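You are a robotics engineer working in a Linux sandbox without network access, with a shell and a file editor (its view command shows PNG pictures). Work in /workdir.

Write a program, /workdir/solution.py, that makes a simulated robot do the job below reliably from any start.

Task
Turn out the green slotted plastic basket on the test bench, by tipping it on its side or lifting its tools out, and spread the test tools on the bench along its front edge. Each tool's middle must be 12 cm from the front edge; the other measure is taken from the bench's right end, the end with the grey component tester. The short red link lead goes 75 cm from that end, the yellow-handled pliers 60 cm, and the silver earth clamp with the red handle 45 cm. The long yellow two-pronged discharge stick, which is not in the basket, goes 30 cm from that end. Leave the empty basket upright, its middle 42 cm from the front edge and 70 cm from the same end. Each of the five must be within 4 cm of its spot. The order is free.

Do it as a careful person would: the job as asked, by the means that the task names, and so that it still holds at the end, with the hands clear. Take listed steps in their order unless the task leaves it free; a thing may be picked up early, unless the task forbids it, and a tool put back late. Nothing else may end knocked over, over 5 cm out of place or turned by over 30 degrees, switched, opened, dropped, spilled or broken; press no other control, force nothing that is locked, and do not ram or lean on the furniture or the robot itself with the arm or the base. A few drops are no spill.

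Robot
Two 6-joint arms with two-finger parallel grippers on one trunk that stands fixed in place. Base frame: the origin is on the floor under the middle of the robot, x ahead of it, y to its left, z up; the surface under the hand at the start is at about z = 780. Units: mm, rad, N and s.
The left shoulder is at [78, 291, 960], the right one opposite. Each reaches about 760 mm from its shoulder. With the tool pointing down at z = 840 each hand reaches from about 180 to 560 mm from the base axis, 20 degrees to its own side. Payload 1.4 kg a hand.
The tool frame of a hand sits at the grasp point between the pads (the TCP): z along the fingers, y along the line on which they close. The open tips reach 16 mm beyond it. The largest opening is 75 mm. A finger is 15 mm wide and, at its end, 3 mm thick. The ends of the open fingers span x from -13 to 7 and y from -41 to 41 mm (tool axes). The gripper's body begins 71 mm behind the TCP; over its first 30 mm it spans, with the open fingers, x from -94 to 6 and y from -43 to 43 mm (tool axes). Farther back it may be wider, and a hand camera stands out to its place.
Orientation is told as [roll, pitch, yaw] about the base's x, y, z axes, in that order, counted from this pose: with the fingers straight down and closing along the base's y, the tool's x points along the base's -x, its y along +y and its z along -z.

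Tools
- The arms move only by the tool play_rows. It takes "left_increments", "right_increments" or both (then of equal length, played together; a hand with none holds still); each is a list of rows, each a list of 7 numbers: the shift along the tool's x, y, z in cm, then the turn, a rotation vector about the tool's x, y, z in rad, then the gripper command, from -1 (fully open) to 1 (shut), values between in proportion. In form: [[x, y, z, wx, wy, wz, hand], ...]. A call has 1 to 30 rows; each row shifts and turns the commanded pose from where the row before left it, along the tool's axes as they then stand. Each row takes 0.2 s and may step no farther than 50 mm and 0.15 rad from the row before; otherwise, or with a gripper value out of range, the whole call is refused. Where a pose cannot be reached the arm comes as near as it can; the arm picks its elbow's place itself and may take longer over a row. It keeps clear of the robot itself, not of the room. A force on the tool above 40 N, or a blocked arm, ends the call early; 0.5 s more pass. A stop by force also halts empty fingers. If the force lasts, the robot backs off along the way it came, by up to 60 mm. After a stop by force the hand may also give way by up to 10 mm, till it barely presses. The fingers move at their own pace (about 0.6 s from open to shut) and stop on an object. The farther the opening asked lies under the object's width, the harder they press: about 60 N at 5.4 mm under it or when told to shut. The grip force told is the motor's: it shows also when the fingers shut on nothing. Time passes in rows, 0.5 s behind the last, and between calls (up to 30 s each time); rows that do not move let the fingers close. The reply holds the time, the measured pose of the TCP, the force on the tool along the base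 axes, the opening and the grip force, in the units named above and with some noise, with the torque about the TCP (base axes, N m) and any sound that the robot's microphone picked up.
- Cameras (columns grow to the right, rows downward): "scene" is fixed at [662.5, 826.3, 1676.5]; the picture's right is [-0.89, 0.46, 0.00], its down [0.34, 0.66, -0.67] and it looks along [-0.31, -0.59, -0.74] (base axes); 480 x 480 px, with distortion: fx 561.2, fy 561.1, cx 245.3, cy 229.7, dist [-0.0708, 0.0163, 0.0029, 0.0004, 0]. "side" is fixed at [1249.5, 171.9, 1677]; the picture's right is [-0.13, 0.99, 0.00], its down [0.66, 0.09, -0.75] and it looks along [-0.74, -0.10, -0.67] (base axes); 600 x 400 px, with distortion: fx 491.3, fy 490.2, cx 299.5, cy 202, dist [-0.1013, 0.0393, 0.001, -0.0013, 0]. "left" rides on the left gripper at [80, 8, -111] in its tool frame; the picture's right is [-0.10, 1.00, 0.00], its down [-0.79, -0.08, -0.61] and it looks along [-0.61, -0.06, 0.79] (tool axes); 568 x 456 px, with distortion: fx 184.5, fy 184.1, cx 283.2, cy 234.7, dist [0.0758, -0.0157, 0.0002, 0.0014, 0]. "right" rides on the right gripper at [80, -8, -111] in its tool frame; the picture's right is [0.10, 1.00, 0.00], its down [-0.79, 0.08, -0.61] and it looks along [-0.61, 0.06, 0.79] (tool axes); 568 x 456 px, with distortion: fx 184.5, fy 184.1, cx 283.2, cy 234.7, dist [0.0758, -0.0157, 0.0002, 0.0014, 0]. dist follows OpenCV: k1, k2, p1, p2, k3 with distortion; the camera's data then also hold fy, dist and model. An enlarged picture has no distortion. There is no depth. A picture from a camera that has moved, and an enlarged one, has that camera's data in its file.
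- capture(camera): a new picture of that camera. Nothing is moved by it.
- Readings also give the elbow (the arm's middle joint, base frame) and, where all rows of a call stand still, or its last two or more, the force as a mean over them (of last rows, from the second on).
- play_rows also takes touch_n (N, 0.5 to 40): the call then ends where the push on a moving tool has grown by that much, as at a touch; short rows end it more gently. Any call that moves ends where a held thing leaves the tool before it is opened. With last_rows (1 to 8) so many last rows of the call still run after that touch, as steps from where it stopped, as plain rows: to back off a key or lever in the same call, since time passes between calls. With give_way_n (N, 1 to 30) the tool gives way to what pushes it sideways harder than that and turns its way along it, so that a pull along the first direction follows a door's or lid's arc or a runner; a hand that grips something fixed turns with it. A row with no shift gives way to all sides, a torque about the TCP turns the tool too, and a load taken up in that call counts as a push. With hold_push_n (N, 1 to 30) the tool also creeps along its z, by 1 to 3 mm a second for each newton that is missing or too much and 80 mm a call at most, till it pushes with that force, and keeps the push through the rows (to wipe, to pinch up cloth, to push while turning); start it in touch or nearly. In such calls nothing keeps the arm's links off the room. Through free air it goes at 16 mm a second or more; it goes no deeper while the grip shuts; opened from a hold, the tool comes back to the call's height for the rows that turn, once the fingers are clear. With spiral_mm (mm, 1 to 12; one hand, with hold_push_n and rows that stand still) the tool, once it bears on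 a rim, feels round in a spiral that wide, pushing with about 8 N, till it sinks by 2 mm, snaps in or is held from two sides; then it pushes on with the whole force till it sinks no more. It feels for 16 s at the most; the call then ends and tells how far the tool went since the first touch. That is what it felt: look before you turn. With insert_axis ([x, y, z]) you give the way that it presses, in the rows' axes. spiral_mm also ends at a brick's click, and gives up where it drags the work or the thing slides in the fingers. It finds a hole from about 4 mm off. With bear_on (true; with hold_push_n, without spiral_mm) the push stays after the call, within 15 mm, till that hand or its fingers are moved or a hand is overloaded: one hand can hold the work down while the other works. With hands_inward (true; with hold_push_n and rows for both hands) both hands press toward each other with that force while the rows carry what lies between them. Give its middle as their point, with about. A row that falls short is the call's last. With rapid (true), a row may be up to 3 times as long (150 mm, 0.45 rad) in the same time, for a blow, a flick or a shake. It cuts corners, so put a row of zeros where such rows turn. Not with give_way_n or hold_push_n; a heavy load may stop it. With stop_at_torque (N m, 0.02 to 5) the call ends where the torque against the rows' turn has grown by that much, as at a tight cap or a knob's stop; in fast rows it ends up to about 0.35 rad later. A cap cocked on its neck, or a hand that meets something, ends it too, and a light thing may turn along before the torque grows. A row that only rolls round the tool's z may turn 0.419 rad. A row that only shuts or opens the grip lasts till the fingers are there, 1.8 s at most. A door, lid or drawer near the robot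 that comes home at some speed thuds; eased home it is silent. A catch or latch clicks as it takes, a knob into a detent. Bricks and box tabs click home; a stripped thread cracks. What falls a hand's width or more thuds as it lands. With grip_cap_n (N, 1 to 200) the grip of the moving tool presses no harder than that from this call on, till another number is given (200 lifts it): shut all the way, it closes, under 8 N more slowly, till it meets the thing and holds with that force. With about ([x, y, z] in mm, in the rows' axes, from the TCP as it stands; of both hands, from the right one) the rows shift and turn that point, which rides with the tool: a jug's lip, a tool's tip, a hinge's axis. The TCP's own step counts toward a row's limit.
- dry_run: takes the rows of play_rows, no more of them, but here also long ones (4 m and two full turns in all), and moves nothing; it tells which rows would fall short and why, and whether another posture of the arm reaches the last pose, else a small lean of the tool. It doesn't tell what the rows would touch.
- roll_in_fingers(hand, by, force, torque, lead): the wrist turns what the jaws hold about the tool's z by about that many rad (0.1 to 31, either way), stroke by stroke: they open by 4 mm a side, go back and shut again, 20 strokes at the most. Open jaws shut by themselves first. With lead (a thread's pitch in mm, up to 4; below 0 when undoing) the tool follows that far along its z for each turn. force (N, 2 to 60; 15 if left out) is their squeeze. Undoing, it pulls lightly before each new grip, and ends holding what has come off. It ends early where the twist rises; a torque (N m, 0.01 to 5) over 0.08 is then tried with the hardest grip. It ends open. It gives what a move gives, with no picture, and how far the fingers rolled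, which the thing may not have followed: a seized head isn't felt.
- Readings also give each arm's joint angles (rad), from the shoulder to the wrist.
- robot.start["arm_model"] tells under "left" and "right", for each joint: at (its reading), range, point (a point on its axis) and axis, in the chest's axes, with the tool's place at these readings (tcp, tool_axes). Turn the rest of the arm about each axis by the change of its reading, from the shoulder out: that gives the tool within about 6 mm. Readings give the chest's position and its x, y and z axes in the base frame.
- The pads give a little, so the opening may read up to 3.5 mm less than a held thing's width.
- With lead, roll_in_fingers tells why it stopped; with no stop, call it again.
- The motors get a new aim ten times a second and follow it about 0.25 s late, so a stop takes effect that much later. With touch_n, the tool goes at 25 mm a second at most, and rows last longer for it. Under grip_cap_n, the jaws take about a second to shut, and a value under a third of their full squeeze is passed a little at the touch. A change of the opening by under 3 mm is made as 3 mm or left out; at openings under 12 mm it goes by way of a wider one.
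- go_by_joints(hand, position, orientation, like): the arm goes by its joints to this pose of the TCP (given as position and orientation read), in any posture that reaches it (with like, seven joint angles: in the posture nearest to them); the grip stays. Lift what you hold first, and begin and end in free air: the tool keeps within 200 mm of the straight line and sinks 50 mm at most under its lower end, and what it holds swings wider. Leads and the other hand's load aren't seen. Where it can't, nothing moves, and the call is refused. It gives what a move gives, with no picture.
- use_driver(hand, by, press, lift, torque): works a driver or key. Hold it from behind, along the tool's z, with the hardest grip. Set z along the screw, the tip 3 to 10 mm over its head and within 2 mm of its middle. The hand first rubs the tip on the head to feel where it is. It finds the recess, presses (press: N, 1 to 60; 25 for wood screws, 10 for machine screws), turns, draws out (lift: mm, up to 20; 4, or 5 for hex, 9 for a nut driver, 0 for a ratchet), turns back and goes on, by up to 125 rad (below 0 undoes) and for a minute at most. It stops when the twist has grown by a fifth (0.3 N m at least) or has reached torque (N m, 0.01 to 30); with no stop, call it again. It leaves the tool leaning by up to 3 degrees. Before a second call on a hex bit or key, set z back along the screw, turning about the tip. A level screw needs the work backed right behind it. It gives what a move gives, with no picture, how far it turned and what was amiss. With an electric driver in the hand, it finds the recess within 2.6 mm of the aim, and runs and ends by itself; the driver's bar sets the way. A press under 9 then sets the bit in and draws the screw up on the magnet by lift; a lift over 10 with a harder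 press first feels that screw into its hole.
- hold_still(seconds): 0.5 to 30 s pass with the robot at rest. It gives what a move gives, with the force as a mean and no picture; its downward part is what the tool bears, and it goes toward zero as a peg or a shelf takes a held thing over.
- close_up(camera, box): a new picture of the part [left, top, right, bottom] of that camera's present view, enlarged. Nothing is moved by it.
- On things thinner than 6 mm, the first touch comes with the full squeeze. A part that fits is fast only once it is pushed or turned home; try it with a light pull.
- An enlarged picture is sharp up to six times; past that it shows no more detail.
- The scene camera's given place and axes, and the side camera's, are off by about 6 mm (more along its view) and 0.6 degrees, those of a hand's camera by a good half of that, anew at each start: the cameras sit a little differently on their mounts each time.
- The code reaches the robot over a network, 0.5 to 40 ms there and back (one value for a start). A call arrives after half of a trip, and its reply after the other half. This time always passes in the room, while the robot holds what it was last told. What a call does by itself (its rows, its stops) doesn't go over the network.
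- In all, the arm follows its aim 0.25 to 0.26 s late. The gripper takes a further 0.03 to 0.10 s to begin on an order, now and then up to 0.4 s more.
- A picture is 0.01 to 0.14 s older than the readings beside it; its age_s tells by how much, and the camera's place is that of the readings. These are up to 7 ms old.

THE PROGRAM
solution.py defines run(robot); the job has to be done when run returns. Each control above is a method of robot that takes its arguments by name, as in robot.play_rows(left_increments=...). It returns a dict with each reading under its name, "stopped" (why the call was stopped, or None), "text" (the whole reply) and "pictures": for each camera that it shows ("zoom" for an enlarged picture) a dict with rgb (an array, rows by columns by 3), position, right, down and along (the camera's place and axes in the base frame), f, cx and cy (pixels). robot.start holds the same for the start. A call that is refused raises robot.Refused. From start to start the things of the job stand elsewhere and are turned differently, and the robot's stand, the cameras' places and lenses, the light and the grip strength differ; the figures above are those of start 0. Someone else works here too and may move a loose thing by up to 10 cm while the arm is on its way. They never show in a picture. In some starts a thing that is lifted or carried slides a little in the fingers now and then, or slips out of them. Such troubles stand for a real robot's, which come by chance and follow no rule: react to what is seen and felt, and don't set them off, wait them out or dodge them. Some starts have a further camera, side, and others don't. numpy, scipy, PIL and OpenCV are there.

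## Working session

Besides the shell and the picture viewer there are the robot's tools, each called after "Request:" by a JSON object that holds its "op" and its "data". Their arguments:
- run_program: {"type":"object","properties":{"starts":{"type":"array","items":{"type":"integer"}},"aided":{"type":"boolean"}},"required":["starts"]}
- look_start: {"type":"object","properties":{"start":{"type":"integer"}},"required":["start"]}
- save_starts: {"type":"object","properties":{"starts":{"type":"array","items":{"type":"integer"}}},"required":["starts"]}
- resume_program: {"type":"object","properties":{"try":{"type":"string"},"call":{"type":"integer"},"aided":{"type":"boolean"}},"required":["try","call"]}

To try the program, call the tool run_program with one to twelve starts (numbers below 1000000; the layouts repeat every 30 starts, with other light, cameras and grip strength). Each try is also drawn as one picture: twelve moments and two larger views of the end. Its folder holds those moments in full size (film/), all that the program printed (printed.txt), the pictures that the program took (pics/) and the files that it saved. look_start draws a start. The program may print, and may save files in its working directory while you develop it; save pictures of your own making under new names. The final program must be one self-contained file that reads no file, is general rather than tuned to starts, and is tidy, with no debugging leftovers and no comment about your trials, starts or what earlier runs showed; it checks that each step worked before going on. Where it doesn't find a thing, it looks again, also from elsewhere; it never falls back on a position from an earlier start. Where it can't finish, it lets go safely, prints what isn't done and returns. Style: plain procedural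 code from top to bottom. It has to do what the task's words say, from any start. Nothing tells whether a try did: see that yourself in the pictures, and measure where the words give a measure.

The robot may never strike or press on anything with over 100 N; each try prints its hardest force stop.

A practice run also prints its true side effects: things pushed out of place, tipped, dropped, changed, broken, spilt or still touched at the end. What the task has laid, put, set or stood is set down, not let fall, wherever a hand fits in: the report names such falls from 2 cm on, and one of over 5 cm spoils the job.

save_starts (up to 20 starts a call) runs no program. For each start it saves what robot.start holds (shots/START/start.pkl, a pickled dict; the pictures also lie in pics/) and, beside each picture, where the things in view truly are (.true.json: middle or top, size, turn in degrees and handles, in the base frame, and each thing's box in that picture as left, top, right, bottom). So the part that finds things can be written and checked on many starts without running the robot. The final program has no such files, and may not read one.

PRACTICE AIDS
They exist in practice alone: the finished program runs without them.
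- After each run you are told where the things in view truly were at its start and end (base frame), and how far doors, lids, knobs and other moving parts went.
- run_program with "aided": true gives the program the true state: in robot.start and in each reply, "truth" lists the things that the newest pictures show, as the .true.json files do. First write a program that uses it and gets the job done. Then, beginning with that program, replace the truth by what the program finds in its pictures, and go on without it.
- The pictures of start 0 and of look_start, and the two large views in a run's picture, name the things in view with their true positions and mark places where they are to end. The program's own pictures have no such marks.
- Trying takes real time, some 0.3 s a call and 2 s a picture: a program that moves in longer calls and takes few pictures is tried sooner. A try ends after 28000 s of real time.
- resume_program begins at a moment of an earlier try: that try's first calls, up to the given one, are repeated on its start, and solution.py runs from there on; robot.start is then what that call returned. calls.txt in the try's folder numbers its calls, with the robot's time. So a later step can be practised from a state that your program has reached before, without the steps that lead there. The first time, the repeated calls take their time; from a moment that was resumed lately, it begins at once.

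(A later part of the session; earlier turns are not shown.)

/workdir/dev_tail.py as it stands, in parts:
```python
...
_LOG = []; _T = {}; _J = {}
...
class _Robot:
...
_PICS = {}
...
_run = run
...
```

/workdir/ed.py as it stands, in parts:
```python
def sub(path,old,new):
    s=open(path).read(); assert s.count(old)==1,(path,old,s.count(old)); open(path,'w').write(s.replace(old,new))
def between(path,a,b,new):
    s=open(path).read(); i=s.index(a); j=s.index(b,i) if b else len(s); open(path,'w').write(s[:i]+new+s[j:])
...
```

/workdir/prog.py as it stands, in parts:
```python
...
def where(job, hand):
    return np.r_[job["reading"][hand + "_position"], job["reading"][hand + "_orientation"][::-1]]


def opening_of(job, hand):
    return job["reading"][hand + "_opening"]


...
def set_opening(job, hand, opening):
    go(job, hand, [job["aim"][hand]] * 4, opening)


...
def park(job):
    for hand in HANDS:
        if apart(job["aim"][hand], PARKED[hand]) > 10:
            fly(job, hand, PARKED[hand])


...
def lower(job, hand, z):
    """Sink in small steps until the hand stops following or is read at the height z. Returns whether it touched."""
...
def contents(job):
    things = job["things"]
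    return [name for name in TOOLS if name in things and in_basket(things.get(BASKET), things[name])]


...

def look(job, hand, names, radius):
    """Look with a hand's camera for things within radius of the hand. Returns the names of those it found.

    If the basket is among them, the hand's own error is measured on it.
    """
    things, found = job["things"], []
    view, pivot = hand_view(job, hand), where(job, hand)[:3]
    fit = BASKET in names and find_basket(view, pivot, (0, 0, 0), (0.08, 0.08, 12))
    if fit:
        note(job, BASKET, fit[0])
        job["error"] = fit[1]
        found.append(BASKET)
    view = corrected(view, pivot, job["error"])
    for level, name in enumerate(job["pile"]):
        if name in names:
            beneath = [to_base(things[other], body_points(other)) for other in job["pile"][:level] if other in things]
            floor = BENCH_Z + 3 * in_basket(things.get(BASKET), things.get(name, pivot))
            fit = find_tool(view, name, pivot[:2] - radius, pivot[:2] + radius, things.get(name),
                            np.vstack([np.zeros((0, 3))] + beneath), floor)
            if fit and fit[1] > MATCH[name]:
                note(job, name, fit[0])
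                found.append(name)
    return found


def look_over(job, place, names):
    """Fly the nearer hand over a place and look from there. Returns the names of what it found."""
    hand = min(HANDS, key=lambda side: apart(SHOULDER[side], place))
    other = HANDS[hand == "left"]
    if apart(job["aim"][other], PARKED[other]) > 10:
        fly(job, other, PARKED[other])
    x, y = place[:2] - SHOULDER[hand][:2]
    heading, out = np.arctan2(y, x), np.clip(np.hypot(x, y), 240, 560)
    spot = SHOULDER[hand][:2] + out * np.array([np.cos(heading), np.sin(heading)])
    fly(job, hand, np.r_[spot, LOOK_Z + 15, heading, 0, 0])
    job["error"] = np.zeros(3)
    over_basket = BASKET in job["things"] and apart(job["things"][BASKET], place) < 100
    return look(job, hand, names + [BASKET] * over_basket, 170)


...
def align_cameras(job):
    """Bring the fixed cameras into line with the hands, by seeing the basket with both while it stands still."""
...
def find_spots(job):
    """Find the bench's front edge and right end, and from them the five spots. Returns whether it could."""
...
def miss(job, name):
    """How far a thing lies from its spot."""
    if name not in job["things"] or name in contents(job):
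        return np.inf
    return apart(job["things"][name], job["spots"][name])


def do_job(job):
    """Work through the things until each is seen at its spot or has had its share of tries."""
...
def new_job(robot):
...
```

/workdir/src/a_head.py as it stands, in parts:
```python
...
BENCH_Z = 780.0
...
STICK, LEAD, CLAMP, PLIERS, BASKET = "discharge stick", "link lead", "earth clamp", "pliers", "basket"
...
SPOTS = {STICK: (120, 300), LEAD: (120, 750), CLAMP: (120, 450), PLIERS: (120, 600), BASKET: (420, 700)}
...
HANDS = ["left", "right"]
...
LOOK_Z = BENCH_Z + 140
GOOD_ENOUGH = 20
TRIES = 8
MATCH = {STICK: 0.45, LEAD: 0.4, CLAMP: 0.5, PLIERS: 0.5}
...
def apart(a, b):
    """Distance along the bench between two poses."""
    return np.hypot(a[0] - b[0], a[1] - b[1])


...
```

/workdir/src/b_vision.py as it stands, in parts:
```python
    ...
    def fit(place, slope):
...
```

```bash
cd /workdir && cat src/e_plan.py src/f_steps.py; cat build.py dev_tail.py ed.py logview.py
```

```text
# ---------------------------------------------------------------- planning

def obstacles(job, name):
    """Points on the robot's plate, the bench's rim and the things that stay behind when the named one is moved."""
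    going = [name] + (contents(job) if name == BASKET else [])
    return np.vstack([ROBOT_PLATE, job["rim"]] + [to_base(pose, body_points(other))
                                                  for other, pose in job["things"].items() if other not in going])


def hand_clearance(poses, openings, points):
    """For each pose of a hand, how near its fingers or its camera come to the points; below zero they overlap."""
    points = points[cKDTree(poses[:, :2]).query(points[:, :2])[0] < 170]
    x, y, z = np.moveaxis(to_local(poses, points), -1, 0)
    thickness, back = (np.interp(z + TIP, FINGER[:, 0], FINGER[:, column]) for column in (1, 2))
    beside = np.abs(y) - np.reshape(openings, (-1, 1)) / 2 - thickness
    fingers = np.max([-8 - x, 0.7 * (x - back), beside, -z - TIP], axis=0)
    camera = np.sqrt((x + 85) ** 2 + y ** 2 + (z - 111) ** 2) - 40
    return np.minimum(fingers, camera).min(axis=1, initial=100)


def shortfall(clearance, wanted, scale):
    return (np.maximum(wanted - clearance, 0) / scale) ** 2


def plan_grasps(job, name, hands):
    """Ways to take a thing where it lies, the best first."""
    thing = job["things"][name]
    points = np.vstack([obstacles(job, name), job["clutter"]])
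    own = body_points(name)
    if name == BASKET:
        points = np.vstack([points] + [to_base(job["things"][tool], body_points(tool)) for tool in contents(job)])
    rolls = (0,) if name == BASKET else (-0.3, -0.2, -0.1, 0, 0.1, 0.2, 0.3)
    roll, gap = np.array(list(itertools.product(rolls, (5, 8, 12, 18)))).T
    plans = []
    for hand, grip, flip, pitch in itertools.product(hands, GRIPS[name], (0, np.pi), np.arange(-0.6, 0.61, 0.15)):
        point, turn, width, extra = grip
        contact = to_base(np.r_[thing[:5], 0], [point])[0]
        poses = np.c_[np.tile(np.r_[contact, thing[3] + turn + flip, pitch], (len(roll), 1)), roll]
        poses[:, :3] = to_base(poses, [(0, 0, TIP / 2)])[:, 0]
        usable = in_reach(hand, poses + (0, 0, 25, 0, 0, 0)) & (width + 2 * gap < OPEN + 1)
        if not usable.any():
            continue
        other_walls = own[(np.abs((own - point) @ (np.sin(turn), np.cos(turn), 0)) > 8) & (name == BASKET)]
        clearance = hand_clearance(poses, width + 2 * gap, np.vstack([points, to_base(thing, other_walls)]))
        cost = extra + (pitch / 0.35) ** 2 + (roll / 0.12) ** 2 + 30 / gap + shortfall(clearance, 6, 5)
        cost += 0.3 * abs(wrap(poses[0, 3] - job["aim"][hand][3]))
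        cost = np.where(usable & (clearance > -12), cost, np.inf)
        best = cost.argmin()
        tilt = pitch - thing[4] * np.cos(turn + flip)
        hold = np.r_[point, turn + flip, tilt, 0]
        if cost[best] < np.inf:
            plans.append({"hand": hand, "grasp": poses[best], "hold": backed_off(hold, TIP / 2), "width": width,
                          "opening": width + 2 * gap[best], "cost": cost[best]})
    return sorted(plans, key=lambda plan: plan["cost"])


def plan_release(job, name, plan, places, costs):
    """The best (cost, pose of the thing, pose of the hand) for setting a held thing down at one of the places."""
    yaws = np.arange(24) * np.pi / 12
    poses = np.array([(*place, BENCH_Z + REST_HEIGHT[name], yaw, 0, 0) for place in places for yaw in yaws])
    hands = np.c_[to_base(poses, [plan["hold"][:3]])[:, 0], poses[:, 3:] + plan["hold"][3:]]
    askew = np.cos(poses[:, 3]) if name == BASKET else np.sin(poses[:, 3])
    cost = np.repeat(costs, len(yaws)) + 3 * askew ** 2
    usable = in_reach(plan["hand"], hands + (0, 0, 12, 0, 0, 0))
    if not usable.any():
        return np.inf, None, None
    poses, hands, cost = poses[usable], hands[usable], cost[usable]
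    outline = to_base(poses, body_points(name)[::5])[..., :2]
    solid = obstacles(job, name)
    kept_free = [(x + along, y, 0) for other, (x, y) in job["spots"].items() if other not in (name, BASKET)
                 for along in range(-60, 61, 10)]
    for points, wanted, least in ((solid, 28, 5), (job["clutter"], 25, -1), (np.array(kept_free), 60, -1)):
        if len(points):
            clearance = cKDTree(points[:, :2]).query(outline, distance_upper_bound=wanted)[0].min(axis=1)
            cost += np.where(clearance > least, shortfall(clearance, wanted, wanted / 4), np.inf)
    best = np.argsort(cost)[:150]
    clearance = hand_clearance(hands[best], plan["width"] + 20, np.vstack([solid, job["clutter"]]))
    cost = cost[best] + shortfall(clearance, 15, 5)
    return cost.min(), poses[best[cost.argmin()]], hands[best[cost.argmin()]]


def plan_move(job, name, hands, goal, stopover):
    """The best way to take a thing and set it down at the goal; with a stopover allowed, else at a free place
    on the way there. Returns None if there is none."""
    grasps = plan_grasps(job, name, hands)
    around = level_grid((-16, -16), (17, 17), 8, 0).reshape(-1, 3)[:, :2]
    choices = [(goal + around, (around ** 2).sum(axis=1) / 80)]
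    if stopover:
        wide = level_grid((-60, -240), (201, 241), 40, 0).reshape(-1, 3)[:, :2]
        choices.append((goal + wide, np.linalg.norm(wide, axis=1) / 15))
    for places, costs in choices:
        best = {"total": 60}
        for plan in grasps:
            if plan["cost"] < best["total"]:
                cost, pose, release = plan_release(job, name, plan, places, costs)
                if plan["cost"] + cost < best["total"]:
                    best = dict(plan, total=plan["cost"] + cost, pose=pose, release=release)
        if "hand" in best:
            return best
    return None


def plan_way(job, name, plan):
    """Poses that lift a held thing clear and carry it, no higher than needed, to just over its release."""
    hand = plan["hand"]
    load = np.vstack([to_local(plan["hold"], body_points(name)[::3]), [(0, 0, -TIP), (50, 0, 20), (105, 0, 45)]])
    others = cKDTree(np.vstack([obstacles(job, name), job["clutter"]]))
    poses = arc(hand, plan["grasp"], plan["release"], 20)
    lifts = []
    for pose in poses:
        for lift in range(130, 20, -10):
            points = to_base(reachable(hand, pose + (0, 0, lift - 10, 0, 0, 0)), load)
            if lift == 30 or points[:, 2].min() < BENCH_Z + 5 or others.query(points)[0].min() < 22:
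                lifts.append(lift)
                break
    lifts = np.maximum.accumulate(np.r_[lifts[0], lifts[:-1]][::-1].clip(lifts[::-1]))[::-1]
    return [reachable(hand, pose + (0, 0, lift, 0, 0, 0)) for pose, lift in zip(poses, lifts)]


# ---------------------------------------------------------------- the job

def as_read(job, pose):
    """The reading at which the hand, with its measured error, truly has this pose."""
    return leaned(pose, [-job["error"][0], -job["error"][1], 0]) - (0, 0, job["error"][2], 0, 0, 0)


def line_up(job, name, goal, stopover):
    """Fly over a thing, see it from there and plan its move. Returns the plan, or None."""
    things = job["things"]
    plan = plan_move(job, name, HANDS, goal, stopover)
    for _ in range(3):
        if plan is None:
            return None
        hand, yaw = plan["hand"], plan["grasp"][3]
        in_view = [BASKET] + contents(job) if name == BASKET or name in contents(job) else [name]
        above = things[in_view[0]]
        fly(job, hand, np.r_[above[:2], LOOK_Z, yaw, 0, 0])
        job["error"] = np.zeros(3)
        found = look(job, hand, in_view, 150)
        for needed in (in_view[0], name):
            if needed not in found:
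                del things[needed]
                return None
        plan = plan_move(job, name, [hand], goal, stopover)
        if plan and apart(things[in_view[0]], above) < 40 and abs(wrap(plan["grasp"][3] - yaw)) < 0.5:
            break
    return plan


def take(job, name, plan):
    """Go down round a thing, correcting on a close look, and shut the hand. Returns whether it holds the thing."""
    hand, things = plan["hand"], job["things"]

    def stage(distance):
        return reachable(hand, backed_off(as_read(job, plan["grasp"]), distance))

    go(job, hand, [reachable(hand, at_height(stage(72), LOOK_Z)), stage(72)], plan["opening"], pace=25)
    if not steer(job, hand, stage(52)):
        return False
    if name != BASKET:
        before = things[name]
        if name not in look(job, hand, [name], 110):
            return False
        if apart(before, things[name]) > 25 or abs(wrap(things[name][3] - before[3])) > 0.25:
            return False
        plan["grasp"] = moved_along(plan["grasp"], before, things[name])
    # The fingers pass the basket's rim narrowed, and spread only inside it.
    narrowed = plan["opening"] - 18 * (name in contents(job))
    for distance, opening in ((40, narrowed), (29, narrowed), (27, plan["opening"]), (14, None), (4, None)):
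        if not steer(job, hand, stage(distance), opening):
            break
    depth = stage(0)[2]
    on_support = plan["grasp"][2] - TIP < BENCH_Z + 8
    lower(job, hand, depth - 14 * on_support)
    if where(job, hand)[2] > depth + (9 if job["error"].any() else 17):
        return False
    set_opening(job, hand, 0)
    if 0.6 * plan["width"] - 2.4 < opening_of(job, hand) < plan["width"] + 10:
        return True
    set_opening(job, hand, plan["opening"])
    return False


def deliver(job, name, plan):
    """Carry the held thing over, lower it until it rests and let go. Returns whether it stayed in the hand."""
    hand, things = plan["hand"], job["things"]
    held = opening_of(job, hand)
    way = np.array([as_read(job, pose) for pose in plan_way(job, name, plan)])
    eased = as_read(job, plan["grasp"]) + (0, 0, 15, 0, 0, 0)
    if name in contents(job):
        inward = things[BASKET][:2] - things[name][:2]
        inward *= 6 / max(np.linalg.norm(inward), 6)
        eased[:2] += inward
        way[0, :2] += inward
    arrived = go(job, hand, [eased, way[0]], pace=15)
    if arrived:
        sag = np.clip(job["aim"][hand][2] - where(job, hand)[2] - 4, 0, 25)
        way[:, 2] += np.linspace(sag, 0, len(way))
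        arrived = go(job, hand, [reachable(hand, pose) for pose in way], pace=25)
    kept = opening_of(job, hand) > 0.5 * held
    if kept and arrived:
        steer(job, hand, plan["release"] + (0, 0, 18, 0, 0, 0))
    if kept:
        lower(job, hand, plan["release"][2] - 25)
    set_opening(job, hand, plan["width"] + 20)
    note(job, name, moved_along(plan["pose"], plan["release"], at_height(where(job, hand), plan["release"][2])))
    return kept and arrived


def move(job, name, goal, stopover):
    """One try at moving a thing. Returns whether a way to do it was found."""
    surveyed = job["things"][name]
    plan = line_up(job, name, goal, stopover)
    if plan and take(job, name, plan):
        # Near the goal, how the hand's view differs from the fixed camera's holds for the goal too.
        if apart(surveyed, goal) < 60 and apart(surveyed, job["things"][name]) < 30:
            plan["release"][:2] += job["things"][name][:2] - surveyed[:2]
        job["pile"].sort(key=name.__eq__)
        deliver(job, name, plan)
    return plan is not None


def miss(job, name):
    """How far a thing lies from its spot."""
    if name not in job["things"] or name in contents(job):
        return np.inf
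    return apart(job["things"][name], job["spots"][name])


def do_job(job):
    """Work through the things until each is seen at its spot or has had its share of tries."""
    tries = dict.fromkeys(TOOLS + [BASKET], 0)
    while True:
        park(job)
        seen = survey(job)
        for name in [BASKET] + TOOLS:
            if name not in seen + contents(job) and tries[name] < TRIES and not search(job, name):
                tries[name] += 3
        park(job)
        waiting = [name for name in tries if miss(job, name) > GOOD_ENOUGH and tries[name] < TRIES]
        if not waiting:
            return
        name = min(waiting, key=lambda other: TRIES if other == BASKET else tries[other] // 3)
        tries[name] += 1
        if name in job["things"] and not move(job, name, job["spots"][name], name not in contents(job)):
            if name in contents(job):
                park(job)
                move(job, BASKET, job["working spot"], True)


def new_job(robot):
    pictures = robot.start["pictures"]
    job = {"robot": robot, "reading": robot.start, "things": {}, "pile": TOOLS[::-1], "error": np.zeros(3),
           "grip": dict.fromkeys(HANDS, -1.0), "fixed": [name for name in ("scene", "side") if name in pictures],
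           "gains": {name: white_gains(picture["rgb"]) for name, picture in pictures.items()}}
    job["aim"] = {hand: where(job, hand) for hand in HANDS}
    job["mount"] = {camera: np.zeros(3) for camera in job["fixed"]}
    for hand in HANDS:
        view = make_view(pictures[hand], job["gains"][hand])
        job["mount"][hand] = camera_offset(view, where(job, hand), opening_of(job, hand))
    return job


def run(robot):
    job = new_job(robot)
    park(job)
    align_cameras(job)
    if not find_spots(job):
        print("Not done: the bench's front edge and right end were not found, so nothing was moved.")
        return
    do_job(job)
    for name in SPOTS:
        print(name, miss(job, name))
import sys,glob
s=''.join(open(f).read() for f in sorted(glob.glob('src/*.py')))
open('prog.py','w').write(s)
if len(sys.argv)>1: s+='\nVERBOSE=%s\n'%(sys.argv[1]=='v')+open('dev_tail.py').read()
open('solution.py','w').write(s)


# ---------------------------------------------------------------- practice logging
import pickle, time, traceback
np.set_printoptions(precision=2, suppress=True, linewidth=220)
_LOG = []; _T = {}; _J = {}
_NAMES = {BASKET: "mesh basket"}
def _truth(name):
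    t = _T.get(_NAMES.get(name, name))
    return t and (t["centre"], t["yaw"], t["tilt"])
def _p(pose):
    return None if pose is None else "(%.0f %.0f %.0f | %.0f %.0f %.0f)" % (*pose[:3], *np.degrees(pose[3:]))
def _wrap(fname, after=None, before=None):
    f = globals()[fname]
    def g(*a, **k):
        if before: before(*a, **k)
        t = time.process_time(); r = f(*a, **k)
        if after: after(r, time.process_time() - t, *a, **k)
        return r
    globals()[fname] = g
class _Robot:
    def __init__(s, r): s.r = r; s.start = r.start; s.Refused = r.Refused; s.n = 0
    def __getattr__(s, name):
        def f(**k):
            s.n += 1
            r = getattr(s.r, name)(**k)
            for t in r.get("truth") or []: _T[t["name"]] = t
            if name == "play_rows" and (r["stopped"] or "out of reach" in r["text"] or "sound" in r["text"].lower() or "heard" in r["text"].lower()):
                print("   !! call", s.n, r["stopped"], [l for l in r["text"].split("\n") if not l.startswith(("left_", "right_", "chest", "clock", "left joints", "right joints"))])
            return r
        return f
def _go(r, t, job, hand, poses, opening=None, pace=45):
    if VERBOSE: print("     go#%d" % job["robot"].n, hand, _p(where(job, hand)), "lag", (where(job, hand) - job["aim"][hand])[:3].round(1), "F", job["reading"][hand + "_force"], "open", opening_of(job, hand))
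def _tool(r, t, view, name, low, high, last, beneath=(), floor=BENCH_Z):
    near = bool(view["position"][2] < 1300); kind = "near" if near else "zoom" if view["lens"][0, 0] > 800 else "full"
    print("    find#%d" % _J["job"]["robot"].n, name, kind, r and (_p(r[0]), round(float(r[1]), 2)), "true", _truth(name))
    _LOG.append(("tool", _J["job"]["robot"].n, name, np.array(low), np.array(high), near, r, _truth(name), _small(view), last, beneath, floor))
def _basket(r, t, view, *a):
    print("    find#%d basket" % _J["job"]["robot"].n, "near" if a else "zoom" if view["lens"][0, 0] > 800 else "full", r and (_p(r[0]), r[1]), "true", _truth(BASKET))
    _LOG.append(("basket", _J["job"]["robot"].n, a, r, _truth(BASKET), _small(view)))
_PICS = {}
def _small(view):
    key = id(view["image"]); _J[key] = view["image"]
    if key not in _PICS: _PICS[key] = cv2.imencode(".png", np.clip(view["image"] * 200, 0, 255).astype(np.uint8))[1]
    return dict(png=_PICS[key], position=view["position"], axes=view["axes"], lens=view["lens"], seen=np.packbits(view["seen"]))
def _plan(r, t, job, name, *a):
    print("  plan", name, r and (r["hand"], "grasp", _p(r["grasp"]), "open", r["opening"], "cost %.1f total %.1f" % (r["cost"], r["total"]), "thing", _p(r["pose"]), "release", _p(r["release"])), "%.1fs" % t)
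    _LOG.append(("plan", name, {k: pickle.loads(pickle.dumps(v)) for k, v in job.items() if k not in ("robot", "reading")}, a, r))
_wrap("go", _go); _wrap("find_tool", _tool); _wrap("find_basket", _basket); _wrap("plan_move", _plan)
_wrap("new_job", lambda r, t, *a: (_J.update(job=r), print("mounts", r["mount"])))
_wrap("align_cameras", lambda r, t, job: print("aligned", job["fixed"], job["mount"]))
_wrap("find_spots", lambda r, t, job: print("spots", job.get("spots")))
_wrap("survey", lambda r, t, job: print("survey #%d t=%.0f" % (job["robot"].n, job["reading"]["clock"]), r, "clutter", len(job["clutter"]), {n: round(float(min(miss(job, n), 9999))) for n in SPOTS}))
_wrap("search", lambda r, t, job, name: print("SEARCH", name, r))
_wrap("lower", lambda r, t, job, hand, z: print("  lower#%d to %.0f touched" % (job["robot"].n, z), r, _p(where(job, hand))))
_wrap("take", lambda r, t, job, name, plan: print("  take#%d" % job["robot"].n, name, "OK" if r else "FAILED", "opening", opening_of(job, plan["hand"]), "at", _p(where(job, plan["hand"])), "wanted", _p(as_read(job, plan["grasp"]))))
_wrap("deliver", lambda r, t, job, name, plan: print("  deliver#%d" % job["robot"].n, name, "OK" if r else "FAILED"))
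_wrap("plan_way", lambda r, t, job, name, plan: print("  way z", [int(p[2]) for p in r], "%.1fs" % t))
_run = run
def run(robot):
    for t in robot.start.get("truth") or []: _T[t["name"]] = t
    try: _run(_Robot(robot))
    except Exception: print(traceback.format_exc())
    pickle.dump(_LOG, open("log.pkl", "wb"))
def sub(path,old,new):
    s=open(path).read(); assert s.count(old)==1,(path,old,s.count(old)); open(path,'w').write(s.replace(old,new))
def between(path,a,b,new):
    s=open(path).read(); i=s.index(a); j=s.index(b,i) if b else len(s); open(path,'w').write(s[:i]+new+s[j:])
A,B,C,D,P,F=['src/%s.py'%n for n in ('a_head','b_vision','c_motion','d_look','e_plan','f_steps')]
T='dev_tail.py'
import pickle,sys
from prog import *
def getview(s):
    im=cv2.imdecode(s['png'],1).astype(np.float32)/200
    pic=dict(rgb=im*255,f=s['lens'][0,0],fy=s['lens'][1,1],cx=s['lens'][0,2],cy=s['lens'][1,2],position=s['position'],right=s['axes'][0],down=s['axes'][1],along=s['axes'][2])
    blur=cv2.GaussianBlur; cv2.GaussianBlur=lambda a,*k:a
    v=make_view(pic,np.ones(3,np.float32)); cv2.GaussianBlur=blur
    v['seen']=np.unpackbits(s['seen'])[:im.shape[0]*im.shape[1]].reshape(im.shape[:2]).astype(bool)
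    return v
def draw(v,name,pose,size=380,half=None):
    pts=project(v,to_base(pose,body_points(name))); c=(pts.min(0)+pts.max(0))/2; half=half or (pts.max(0)-pts.min(0)).max()/2+12
    k=size/2/half; M=np.array([[k,0,size/2-k*c[0]],[0,k,size/2-k*c[1]]])
    im=cv2.warpAffine((np.clip(v['image'],0,1)**0.8*255*(0.6+0.4*v['seen'][...,None])).astype(np.uint8),M,(size,size),flags=cv2.INTER_CUBIC)
    if name==BASKET: bars=[project(v,to_base(pose,BASKET_CORNERS))]
    else: bars=[project(v,to_base(pose,[np.add(e,(0,w*np.cos(t),h*np.sin(t))) for e in (a,b) for t in np.arange(12)*np.pi/6])) for _,a,b,w,h in BARS[name]]
    for p in bars: cv2.polylines(im,[cv2.convexHull(np.rint((p@M[:,:2].T+M[:,2])*8).astype(np.int32))],True,(0,200,255),1,cv2.LINE_AA,3)
    return im
def sheet(ims,cols=4,path='v/a.png'):
    while len(ims)%cols: ims.append(np.zeros_like(ims[0]))
    cv2.imwrite(path,np.vstack([np.hstack(ims[i:i+cols]) for i in range(0,len(ims),cols)])[...,::-1])
def log(run): 
    import glob; return pickle.load(open(glob.glob(f'runs/{int(run):03d}_*/log.pkl')[0],'rb'))
```

```bash
cd /workdir && cat > e1.py <<'EOF'
from ed import *
sub(D,'def look(job, hand, names, radius):','def look(job, hand, names, radius, strictness=1.0):')
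sub(D,'if fit and fit[1] > MATCH[name]:\n                note','if fit and fit[1] > strictness * MATCH[name]:\n                note')
sub(F,'if name not in look(job, hand, [name], 110):','if name not in look(job, hand, [name], 110, strictness=0.6):')
between(F,'def run(robot):',None,'''def let_go(job):
    """Set down whatever a hand still holds, and take both hands clear."""
    for hand in HANDS:
        job["aim"][hand] = where(job, hand)
        if job["grip"][hand] == 1:
            lower(job, hand, BENCH_Z)
            set_opening(job, hand, opening_of(job, hand) + 20)
    park(job)


def run(robot):
    job = new_job(robot)
    try:
        park(job)
        align_cameras(job)
        if not find_spots(job):
            print("Not done: the bench's front edge and right end were not found, so nothing was moved.")
            return
        do_job(job)
    except robot.Refused as refusal:
        print("Not done: the robot refused a call:", refusal)
        let_go(job)
        return
    for name in SPOTS:
        if name not in job["things"]:
            print(f"Not done: the {name} was not found.")
        elif name in contents(job):
            print(f"Not done: the {name} is still in the basket.")
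        else:
            verdict = "Done" if miss(job, name) < ALLOWED else "Not done"
            print(f"{verdict}: the {name} lies {miss(job, name):.0f} mm from its spot.")
''')
sub(A,'GOOD_ENOUGH = 20\n','ALLOWED, GOOD_ENOUGH = 40, 20\n')
EOF
python3 e1.py && python3 build.py v && python3 -c "import solution" && ls runs
```

```text
002_start0
003_start0
004_start0
```

Request:
{"op": "run_program", "data": {"starts": [0,3,11,14], "aided": true}}

```text
start 0: the program ran to its end; ended at 15 s after 7 calls; force stops 0; side effects: none; picture: runs/005_start0/film.png
truly, at the start (base frame, mm): link lead middle [503.0, 119.0, 814.0], turned -2.0 degrees; test bench front strip top [330.0, 60.0, 780.0], turned -90.0 degrees; pliers middle [512.0, 117.0, 791.0], turned -90.0 degrees; earth clamp middle [460.0, 118.0, 794.0], turned -90.0 degrees; discharge stick middle [466.0, -221.0, 792.0], turned -94.0 degrees; mesh basket middle [500.0, 118.0, 810.0], turned -90.0 degrees; test bench top [620.0, 0.0, 780.0], turned -90.0 degrees; earth clamp jaw middle [460.0, 118.0, 809.0], turned to -0.0 degrees (shut 0.0, open 17.0); fuse middle [590.0, -102.0, 787.0], turned -80.0 degrees; fuse middle [585.0, -182.0, 787.0], turned -98.0 degrees; relay middle [600.0, -282.0, 791.0], turned -90.0 degrees
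truly, at the end (base frame, mm): link lead middle [503.0, 119.0, 814.0], turned -2.0 degrees; test bench front strip top [330.0, 60.0, 780.0], turned -90.0 degrees; pliers middle [512.0, 117.0, 791.0], turned -90.0 degrees; earth clamp middle [460.0, 118.0, 794.0], turned -90.0 degrees; discharge stick middle [466.0, -221.0, 792.0], turned -94.0 degrees; mesh basket middle [500.0, 118.0, 810.0], turned -90.0 degrees; test bench top [620.0, 0.0, 780.0], turned -90.0 degrees; earth clamp jaw middle [460.0, 118.0, 809.0], turned to -0.0 degrees (shut 0.0, open 17.0); fuse middle [590.0, -102.0, 787.0], turned -80.0 degrees; transistor module middle [670.0, -122.0, 794.0], turned -90.0 degrees; fuse middle [585.0, -182.0, 787.0], turned -98.0 degrees; power resistor middle [750.0, -132.0, 787.0], turned -85.0 degrees; bridge rectifier middle [660.0, -222.0, 790.0], turned -80.0 degrees; relay middle [600.0, -282.0, 791.0], turned -90.0 degrees
truly, parts that move: earth clamp jaw turns from 0 (shut) to 17 (open) degrees: -0 at the start, -0 to -0 on the way, -0 at the end
mounts {'scene': array([0., 0., 0.]), 'side': array([0., 0., 0.]), 'left': array([-0.15, -1.58,  0.  ]), 'right': array([1.88, 0.19, 1.45])}
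     go#1 left (130 561 988 | 75 0 0) lag [ 0.2  0.7 -1.7] F [0.7, 3.6, 1.5] open 75.1
     go#2 right (130 -564 989 | -75 0 -0) lag [ 0.5 -4.2 -0.6] F [2.1, -5.4, 1.7] open 75.1
    find#3 basket full ('(502 123 780 | 90 0 0)', array([-0.,  0., -0.])) true ([500.0, 118.0, 810.0], -90.0, 0)
    find#4 basket zoom ('(502 124 780 | 90 0 0)', array([-0.,  0., -0.])) true ([500.0, 118.0, 810.0], -90.0, 0)
    find#5 basket full ('(497 111 780 | 90 0 0)', array([0., 0., 0.])) true ([500.0, 118.0, 810.0], -90.0, 0)
    find#6 basket zoom ('(499 112 780 | 90 0 0)', array([ 0.  , -0.  , -0.01])) true ([500.0, 118.0, 810.0], -90.0, 0)
     go#7 left (500 124 940 | -21 -12 -0) lag [-1.8 -0.2  5.4] F [-5.4, 1.2, -1.6] open 75.1
Traceback (most recent call last):
  File "solution.py", line 1087, in run
    try: _run(_Robot(robot))
         ~~~~^^^^^^^^^^^^^^^
  File "solution.py", line 1007, in run
    align_cameras(job)
    ~~~~~~~~~~~~~^^^^^
  File "solution.py", line 1042, in g
    t = time.process_time(); r = f(*a, **k)
                                 ~^^^^^^^^^
  File "solution.py", line 666, in align_cameras
    if not (before and BASKET in look_over(job, job["things"][BASKET], TOOLS + [BASKET]) or search(job, BASKET)):
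                                 ~~~~~~~~~^^^^^^^^^^^^^^^^^^^^^^^^^^^^^^^^^^^^^^^^^^^^^^
  File "solution.py", line 640, in look_over
    return look(job, hand, names + [BASKET] * over_basket, 170)
                                   ~~~~~~~~~^~~~~~~~~~~~~
TypeError: can't multiply sequence by non-int of type 'numpy.bool'

start 3: the program ran to its end; ended at 16 s after 7 calls; force stops 0; side effects: none; picture: runs/005_start3/film.png
truly, at the start (base frame, mm): link lead middle [484.0, 151.0, 814.0], turned -2.0 degrees; test bench front strip top [280.0, 60.0, 780.0], turned -90.0 degrees; pliers middle [493.0, 149.0, 791.0], turned -90.0 degrees; earth clamp middle [441.0, 150.0, 794.0], turned -90.0 degrees; discharge stick middle [417.0, -87.0, 792.0], turned -102.0 degrees; mesh basket middle [481.0, 150.0, 810.0], turned -90.0 degrees; test bench top [570.0, 0.0, 780.0], turned -90.0 degrees; earth clamp jaw middle [441.0, 150.0, 809.0], turned to -0.0 degrees (shut 0.0, open 17.0); fuse middle [571.0, -70.0, 787.0], turned -80.0 degrees; fuse middle [566.0, -150.0, 787.0], turned -98.0 degrees; relay middle [581.0, -250.0, 791.0], turned -90.0 degrees; transistor module middle [651.0, -90.0, 794.0], turned -90.0 degrees
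truly, at the end (base frame, mm): link lead middle [484.0, 151.0, 814.0], turned -2.0 degrees; test bench front strip top [280.0, 60.0, 780.0], turned -90.0 degrees; pliers middle [493.0, 149.0, 791.0], turned -90.0 degrees; earth clamp middle [441.0, 150.0, 794.0], turned -90.0 degrees; discharge stick middle [417.0, -87.0, 792.0], turned -102.0 degrees; mesh basket middle [481.0, 150.0, 810.0], turned -90.0 degrees; test bench top [570.0, 0.0, 780.0], turned -90.0 degrees; earth clamp jaw middle [441.0, 150.0, 809.0], turned to -0.0 degrees (shut 0.0, open 17.0); fuse middle [571.0, -70.0, 787.0], turned -80.0 degrees; transistor module middle [651.0, -90.0, 794.0], turned -90.0 degrees; fuse middle [566.0, -150.0, 787.0], turned -98.0 degrees; power resistor middle [731.0, -100.0, 787.0], turned -85.0 degrees; bridge rectifier middle [641.0, -190.0, 790.0], turned -80.0 degrees; relay middle [581.0, -250.0, 791.0], turned -90.0 degrees
truly, parts that move: earth clamp jaw turns from 0 (shut) to 17 (open) degrees: -0 at the start, -0 to -0 on the way, -0 at the end
mounts {'scene': array([0., 0., 0.]), 'side': array([0., 0., 0.]), 'left': array([0., 0., 0.]), 'right': array([-2.71,  2.11, -1.94])}
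     go#1 left (130 561 988 | 74 0 0) lag [ 0.3  1.3 -1.9] F [0.9, 2.8, 1.0] open 74.9
     go#2 right (131 -564 990 | -75 0 -0) lag [ 0.7 -3.7 -0.1] F [1.2, -1.8, -0.2] open 74.9
    find#3 basket full ('(492 135 780 | -90 0 0)', array([0.  , 0.  , 0.01])) true ([481.0, 150.0, 810.0], -90.0, 0)
    find#4 basket zoom ('(490 137 780 | -90 0 0)', array([0.  , 0.  , 0.02])) true ([481.0, 150.0, 810.0], -90.0, 0)
    find#5 basket full ('(488 150 780 | 90 0 0)', array([-0.  ,  0.  ,  0.01])) true ([481.0, 150.0, 810.0], -90.0, 0)
    find#6 basket zoom ('(487 151 780 | 90 0 0)', array([-0.  ,  0.  ,  0.02])) true ([481.0, 150.0, 810.0], -90.0, 0)
     go#7 left (490 137 938 | -21 -8 -0) lag [-0.  -0.5  3.1] F [7.5, -2.2, 3.2] open 74.9
Traceback (most recent call last):
  File "solution.py", line 1087, in run
    try: _run(_Robot(robot))
         ~~~~^^^^^^^^^^^^^^^
  File "solution.py", line 1007, in run
    align_cameras(job)
    ~~~~~~~~~~~~~^^^^^
  File "solution.py", line 1042, in g
    t = time.process_time(); r = f(*a, **k)
                                 ~^^^^^^^^^
  File "solution.py", line 666, in align_cameras
    if not (before and BASKET in look_over(job, job["things"][BASKET], TOOLS + [BASKET]) or search(job, BASKET)):
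                                 ~~~~~~~~~^^^^^^^^^^^^^^^^^^^^^^^^^^^^^^^^^^^^^^^^^^^^^^
  File "solution.py", line 640, in look_over
    return look(job, hand, names + [BASKET] * over_basket, 170)
                                   ~~~~~~~~~^~~~~~~~~~~~~
TypeError: can't multiply sequence by non-int of type 'numpy.bool'

start 11: the program ran to its end; ended at 14 s after 7 calls; force stops 0; side effects: none; picture: runs/005_start11/film.png
truly, at the start (base frame, mm): link lead middle [503.0, 279.0, 814.0], turned -2.0 degrees; test bench front strip top [330.0, 60.0, 780.0], turned -90.0 degrees; pliers middle [512.0, 277.0, 791.0], turned -90.0 degrees; earth clamp middle [460.0, 278.0, 794.0], turned -90.0 degrees; discharge stick middle [659.0, 251.0, 792.0], turned 53.0 degrees; mesh basket middle [500.0, 278.0, 810.0], turned -90.0 degrees; test bench top [620.0, 0.0, 780.0], turned -90.0 degrees; earth clamp jaw middle [460.0, 278.0, 809.0], turned to -0.0 degrees (shut 0.0, open 17.0); fuse middle [585.0, -22.0, 787.0], turned -98.0 degrees; fuse middle [590.0, 58.0, 787.0], turned -80.0 degrees; relay middle [600.0, -122.0, 791.0], turned -90.0 degrees; bridge rectifier middle [660.0, -62.0, 790.0], turned -80.0 degrees; terminal block middle [290.0, 650.0, 792.0], turned -65.0 degrees
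truly, at the end (base frame, mm): link lead middle [503.0, 279.0, 814.0], turned -2.0 degrees; test bench front strip top [330.0, 60.0, 780.0], turned -90.0 degrees; pliers middle [512.0, 277.0, 791.0], turned -90.0 degrees; earth clamp middle [460.0, 278.0, 794.0], turned -90.0 degrees; discharge stick middle [659.0, 251.0, 792.0], turned 53.0 degrees; mesh basket middle [500.0, 278.0, 810.0], turned -90.0 degrees; test bench top [620.0, 0.0, 780.0], turned -90.0 degrees; earth clamp jaw middle [460.0, 278.0, 809.0], turned to -0.0 degrees (shut 0.0, open 17.0); fuse middle [590.0, 58.0, 787.0], turned -80.0 degrees; transistor module middle [670.0, 38.0, 794.0], turned -90.0 degrees; fuse middle [585.0, -22.0, 787.0], turned -98.0 degrees; power resistor middle [750.0, 28.0, 787.0], turned -85.0 degrees; bridge rectifier middle [660.0, -62.0, 790.0], turned -80.0 degrees; relay middle [600.0, -122.0, 791.0], turned -90.0 degrees; terminal block middle [290.0, 650.0, 792.0], turned -65.0 degrees
truly, parts that move: earth clamp jaw turns from 0 (shut) to 17 (open) degrees: -0 at the start, -0 to -0 on the way, -0 at the end
mounts {'scene': array([0., 0., 0.]), 'side': array([0., 0., 0.]), 'left': array([-0.08, -0.79, -0.  ]), 'right': array([-4.65,  2.71, -3.39])}
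     go#1 left (130 557 991 | 74 0 0) lag [-0.3 -2.9  0.7] F [0.0, -2.7, -1.9] open 74.9
     go#2 right (131 -560 990 | -75 0 -0) lag [ 0.6 -0.4 -0.5] F [-1.0, -0.2, -1.1] open 74.9
    find#3 basket full ('(494 275 780 | 89 0 0)', array([0.  , 0.  , 0.01])) true ([500.0, 278.0, 810.0], -90.0, 0)
    find#4 basket zoom ('(486 277 780 | 89 0 0)', array([0.  , 0.01, 0.03])) true ([500.0, 278.0, 810.0], -90.0, 0)
    find#5 basket full ('(495 283 780 | -89 0 0)', array([0., 0., 0.])) true ([500.0, 278.0, 810.0], -90.0, 0)
    find#6 basket zoom ('(497 284 780 | -90 0 0)', array([ 0.  , -0.  ,  0.01])) true ([500.0, 278.0, 810.0], -90.0, 0)
     go#7 left (486 278 937 | -3 -3 -0) lag [0.2 0.7 1.8] F [-7.5, 0.7, -2.3] open 74.9
Traceback (most recent call last):
  File "solution.py", line 1087, in run
    try: _run(_Robot(robot))
         ~~~~^^^^^^^^^^^^^^^
  File "solution.py", line 1007, in run
    align_cameras(job)
    ~~~~~~~~~~~~~^^^^^
  File "solution.py", line 1042, in g
    t = time.process_time(); r = f(*a, **k)
                                 ~^^^^^^^^^
  File "solution.py", line 666, in align_cameras
    if not (before and BASKET in look_over(job, job["things"][BASKET], TOOLS + [BASKET]) or search(job, BASKET)):
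                                 ~~~~~~~~~^^^^^^^^^^^^^^^^^^^^^^^^^^^^^^^^^^^^^^^^^^^^^^
  File "solution.py", line 640, in look_over
    return look(job, hand, names + [BASKET] * over_basket, 170)
                                   ~~~~~~~~~^~~~~~~~~~~~~
TypeError: can't multiply sequence by non-int of type 'numpy.bool'

start 14: the program ran to its end; ended at 15 s after 7 calls; force stops 0; side effects: none; picture: runs/005_start14/film.png
truly, at the start (base frame, mm): link lead middle [546.0, 151.0, 814.0], turned -2.0 degrees; test bench front strip top [330.0, 60.0, 780.0], turned -90.0 degrees; pliers middle [555.0, 149.0, 791.0], turned -90.0 degrees; earth clamp middle [503.0, 150.0, 794.0], turned -90.0 degrees; discharge stick middle [591.0, -184.0, 792.0], turned -91.0 degrees; mesh basket middle [543.0, 150.0, 810.0], turned -90.0 degrees; test bench top [620.0, 0.0, 780.0], turned -90.0 degrees; earth clamp jaw middle [503.0, 150.0, 809.0], turned to -0.0 degrees (shut 0.0, open 17.0); fuse middle [633.0, -70.0, 787.0], turned -80.0 degrees; fuse middle [628.0, -150.0, 787.0], turned -98.0 degrees
truly, at the end (base frame, mm): link lead middle [546.0, 151.0, 814.0], turned -2.0 degrees; test bench front strip top [330.0, 60.0, 780.0], turned -90.0 degrees; pliers middle [555.0, 149.0, 791.0], turned -90.0 degrees; earth clamp middle [503.0, 150.0, 794.0], turned -90.0 degrees; discharge stick middle [591.0, -184.0, 792.0], turned -91.0 degrees; mesh basket middle [543.0, 150.0, 810.0], turned -90.0 degrees; test bench top [620.0, 0.0, 780.0], turned -90.0 degrees; earth clamp jaw middle [503.0, 150.0, 809.0], turned to -0.0 degrees (shut 0.0, open 17.0); fuse middle [633.0, -70.0, 787.0], turned -80.0 degrees; transistor module middle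 [713.0, -90.0, 794.0], turned -90.0 degrees; fuse middle [628.0, -150.0, 787.0], turned -98.0 degrees; power resistor middle [793.0, -100.0, 787.0], turned -85.0 degrees; bridge rectifier middle [703.0, -190.0, 790.0], turned -80.0 degrees; relay middle [643.0, -250.0, 791.0], turned -90.0 degrees
truly, parts that move: earth clamp jaw turns from 0 (shut) to 17 (open) degrees: -0 at the start, -0 to -0 on the way, -0 at the end
mounts {'scene': array([0., 0., 0.]), 'side': array([0., 0., 0.]), 'left': array([-2.26,  2.6 , -1.94]), 'right': array([-0.23,  2.36, -0.  ])}
     go#1 left (130 558 989 | 75 -0 0) lag [ 0.3 -2.4 -0.9] F [-0.9, -2.3, -1.4] open 75.0
     go#2 right (129 -559 991 | -75 -0 -0) lag [-1.   1.3  0.9] F [0.9, 0.6, 0.4] open 75.0
    find#3 basket full ('(528 164 780 | -90 0 0)', array([-0.  , -0.  , -0.01])) true ([543.0, 150.0, 810.0], -90.0, 0)
    find#4 basket zoom ('(536 144 780 | 90 0 0)', array([-0.02, -0.  , -0.02])) true ([543.0, 150.0, 810.0], -90.0, 0)
    find#5 basket full ('(543 149 780 | 89 0 0)', array([-0.,  0.,  0.])) true ([543.0, 150.0, 810.0], -90.0, 0)
    find#6 basket zoom ('(543 150 780 | 90 0 0)', array([-0.  ,  0.  ,  0.01])) true ([543.0, 150.0, 810.0], -90.0, 0)
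     go#7 left (536 144 930 | -18 -18 -0) lag [-0.2  0.5 -5. ] F [0.7, 0.2, -0.9] open 75.0
Traceback (most recent call last):
  File "solution.py", line 1087, in run
    try: _run(_Robot(robot))
         ~~~~^^^^^^^^^^^^^^^
  File "solution.py", line 1007, in run
    align_cameras(job)
    ~~~~~~~~~~~~~^^^^^
  File "solution.py", line 1042, in g
    t = time.process_time(); r = f(*a, **k)
                                 ~^^^^^^^^^
  File "solution.py", line 666, in align_cameras
    if not (before and BASKET in look_over(job, job["things"][BASKET], TOOLS + [BASKET]) or search(job, BASKET)):
                                 ~~~~~~~~~^^^^^^^^^^^^^^^^^^^^^^^^^^^^^^^^^^^^^^^^^^^^^^
  File "solution.py", line 640, in look_over
    return look(job, hand, names + [BASKET] * over_basket, 170)
                                   ~~~~~~~~~^~~~~~~~~~~~~
TypeError: can't multiply sequence by non-int of type 'numpy.bool'
```

```bash
cd /workdir && cat > e1.py <<'EOF'
from ed import *
sub(D,'''    over_basket = BASKET in job["things"] and apart(job["things"][BASKET], place) < 100
    return look(job, hand, names + [BASKET] * over_basket, 170)''','''    if BASKET in job["things"] and apart(job["things"][BASKET], place) < 100:
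        names = names + [BASKET]
    return look(job, hand, names, 170)''')
s=open(T).read()
s=s.replace('_LOG = []; _T = {}; _J = {}','''_LOG = []; _T = {}; _J = {}
import builtins, io
_TXT = io.StringIO()
def print(*a, **k):
    builtins.print(*a, **k, file=_TXT)
    line = " ".join(str(x) for x in a)
    if line.startswith(("Done", "Not done", "Traceback", "SEARCH")) or "FAILED" in line or "!!" in line: builtins.print(line[:1500 if line.startswith("Trace") else 170])''')
s=s.replace('''    pickle.dump(_LOG, open("log.pkl", "wb"))''','''    pickle.dump(_LOG, open("log.pkl", "wb")); open("log.txt", "w").write(_TXT.getvalue())''')
s=s.replace('''    try: _run(_Robot(robot))''','''    _LOG.clear(); _TXT.seek(0); _TXT.truncate(); _PICS.clear()
    try: _run(_Robot(robot))''')
open(T,'w').write(s)
EOF
python3 e1.py && python3 build.py v && python3 -c "import solution"
```

```text
(no output)
```

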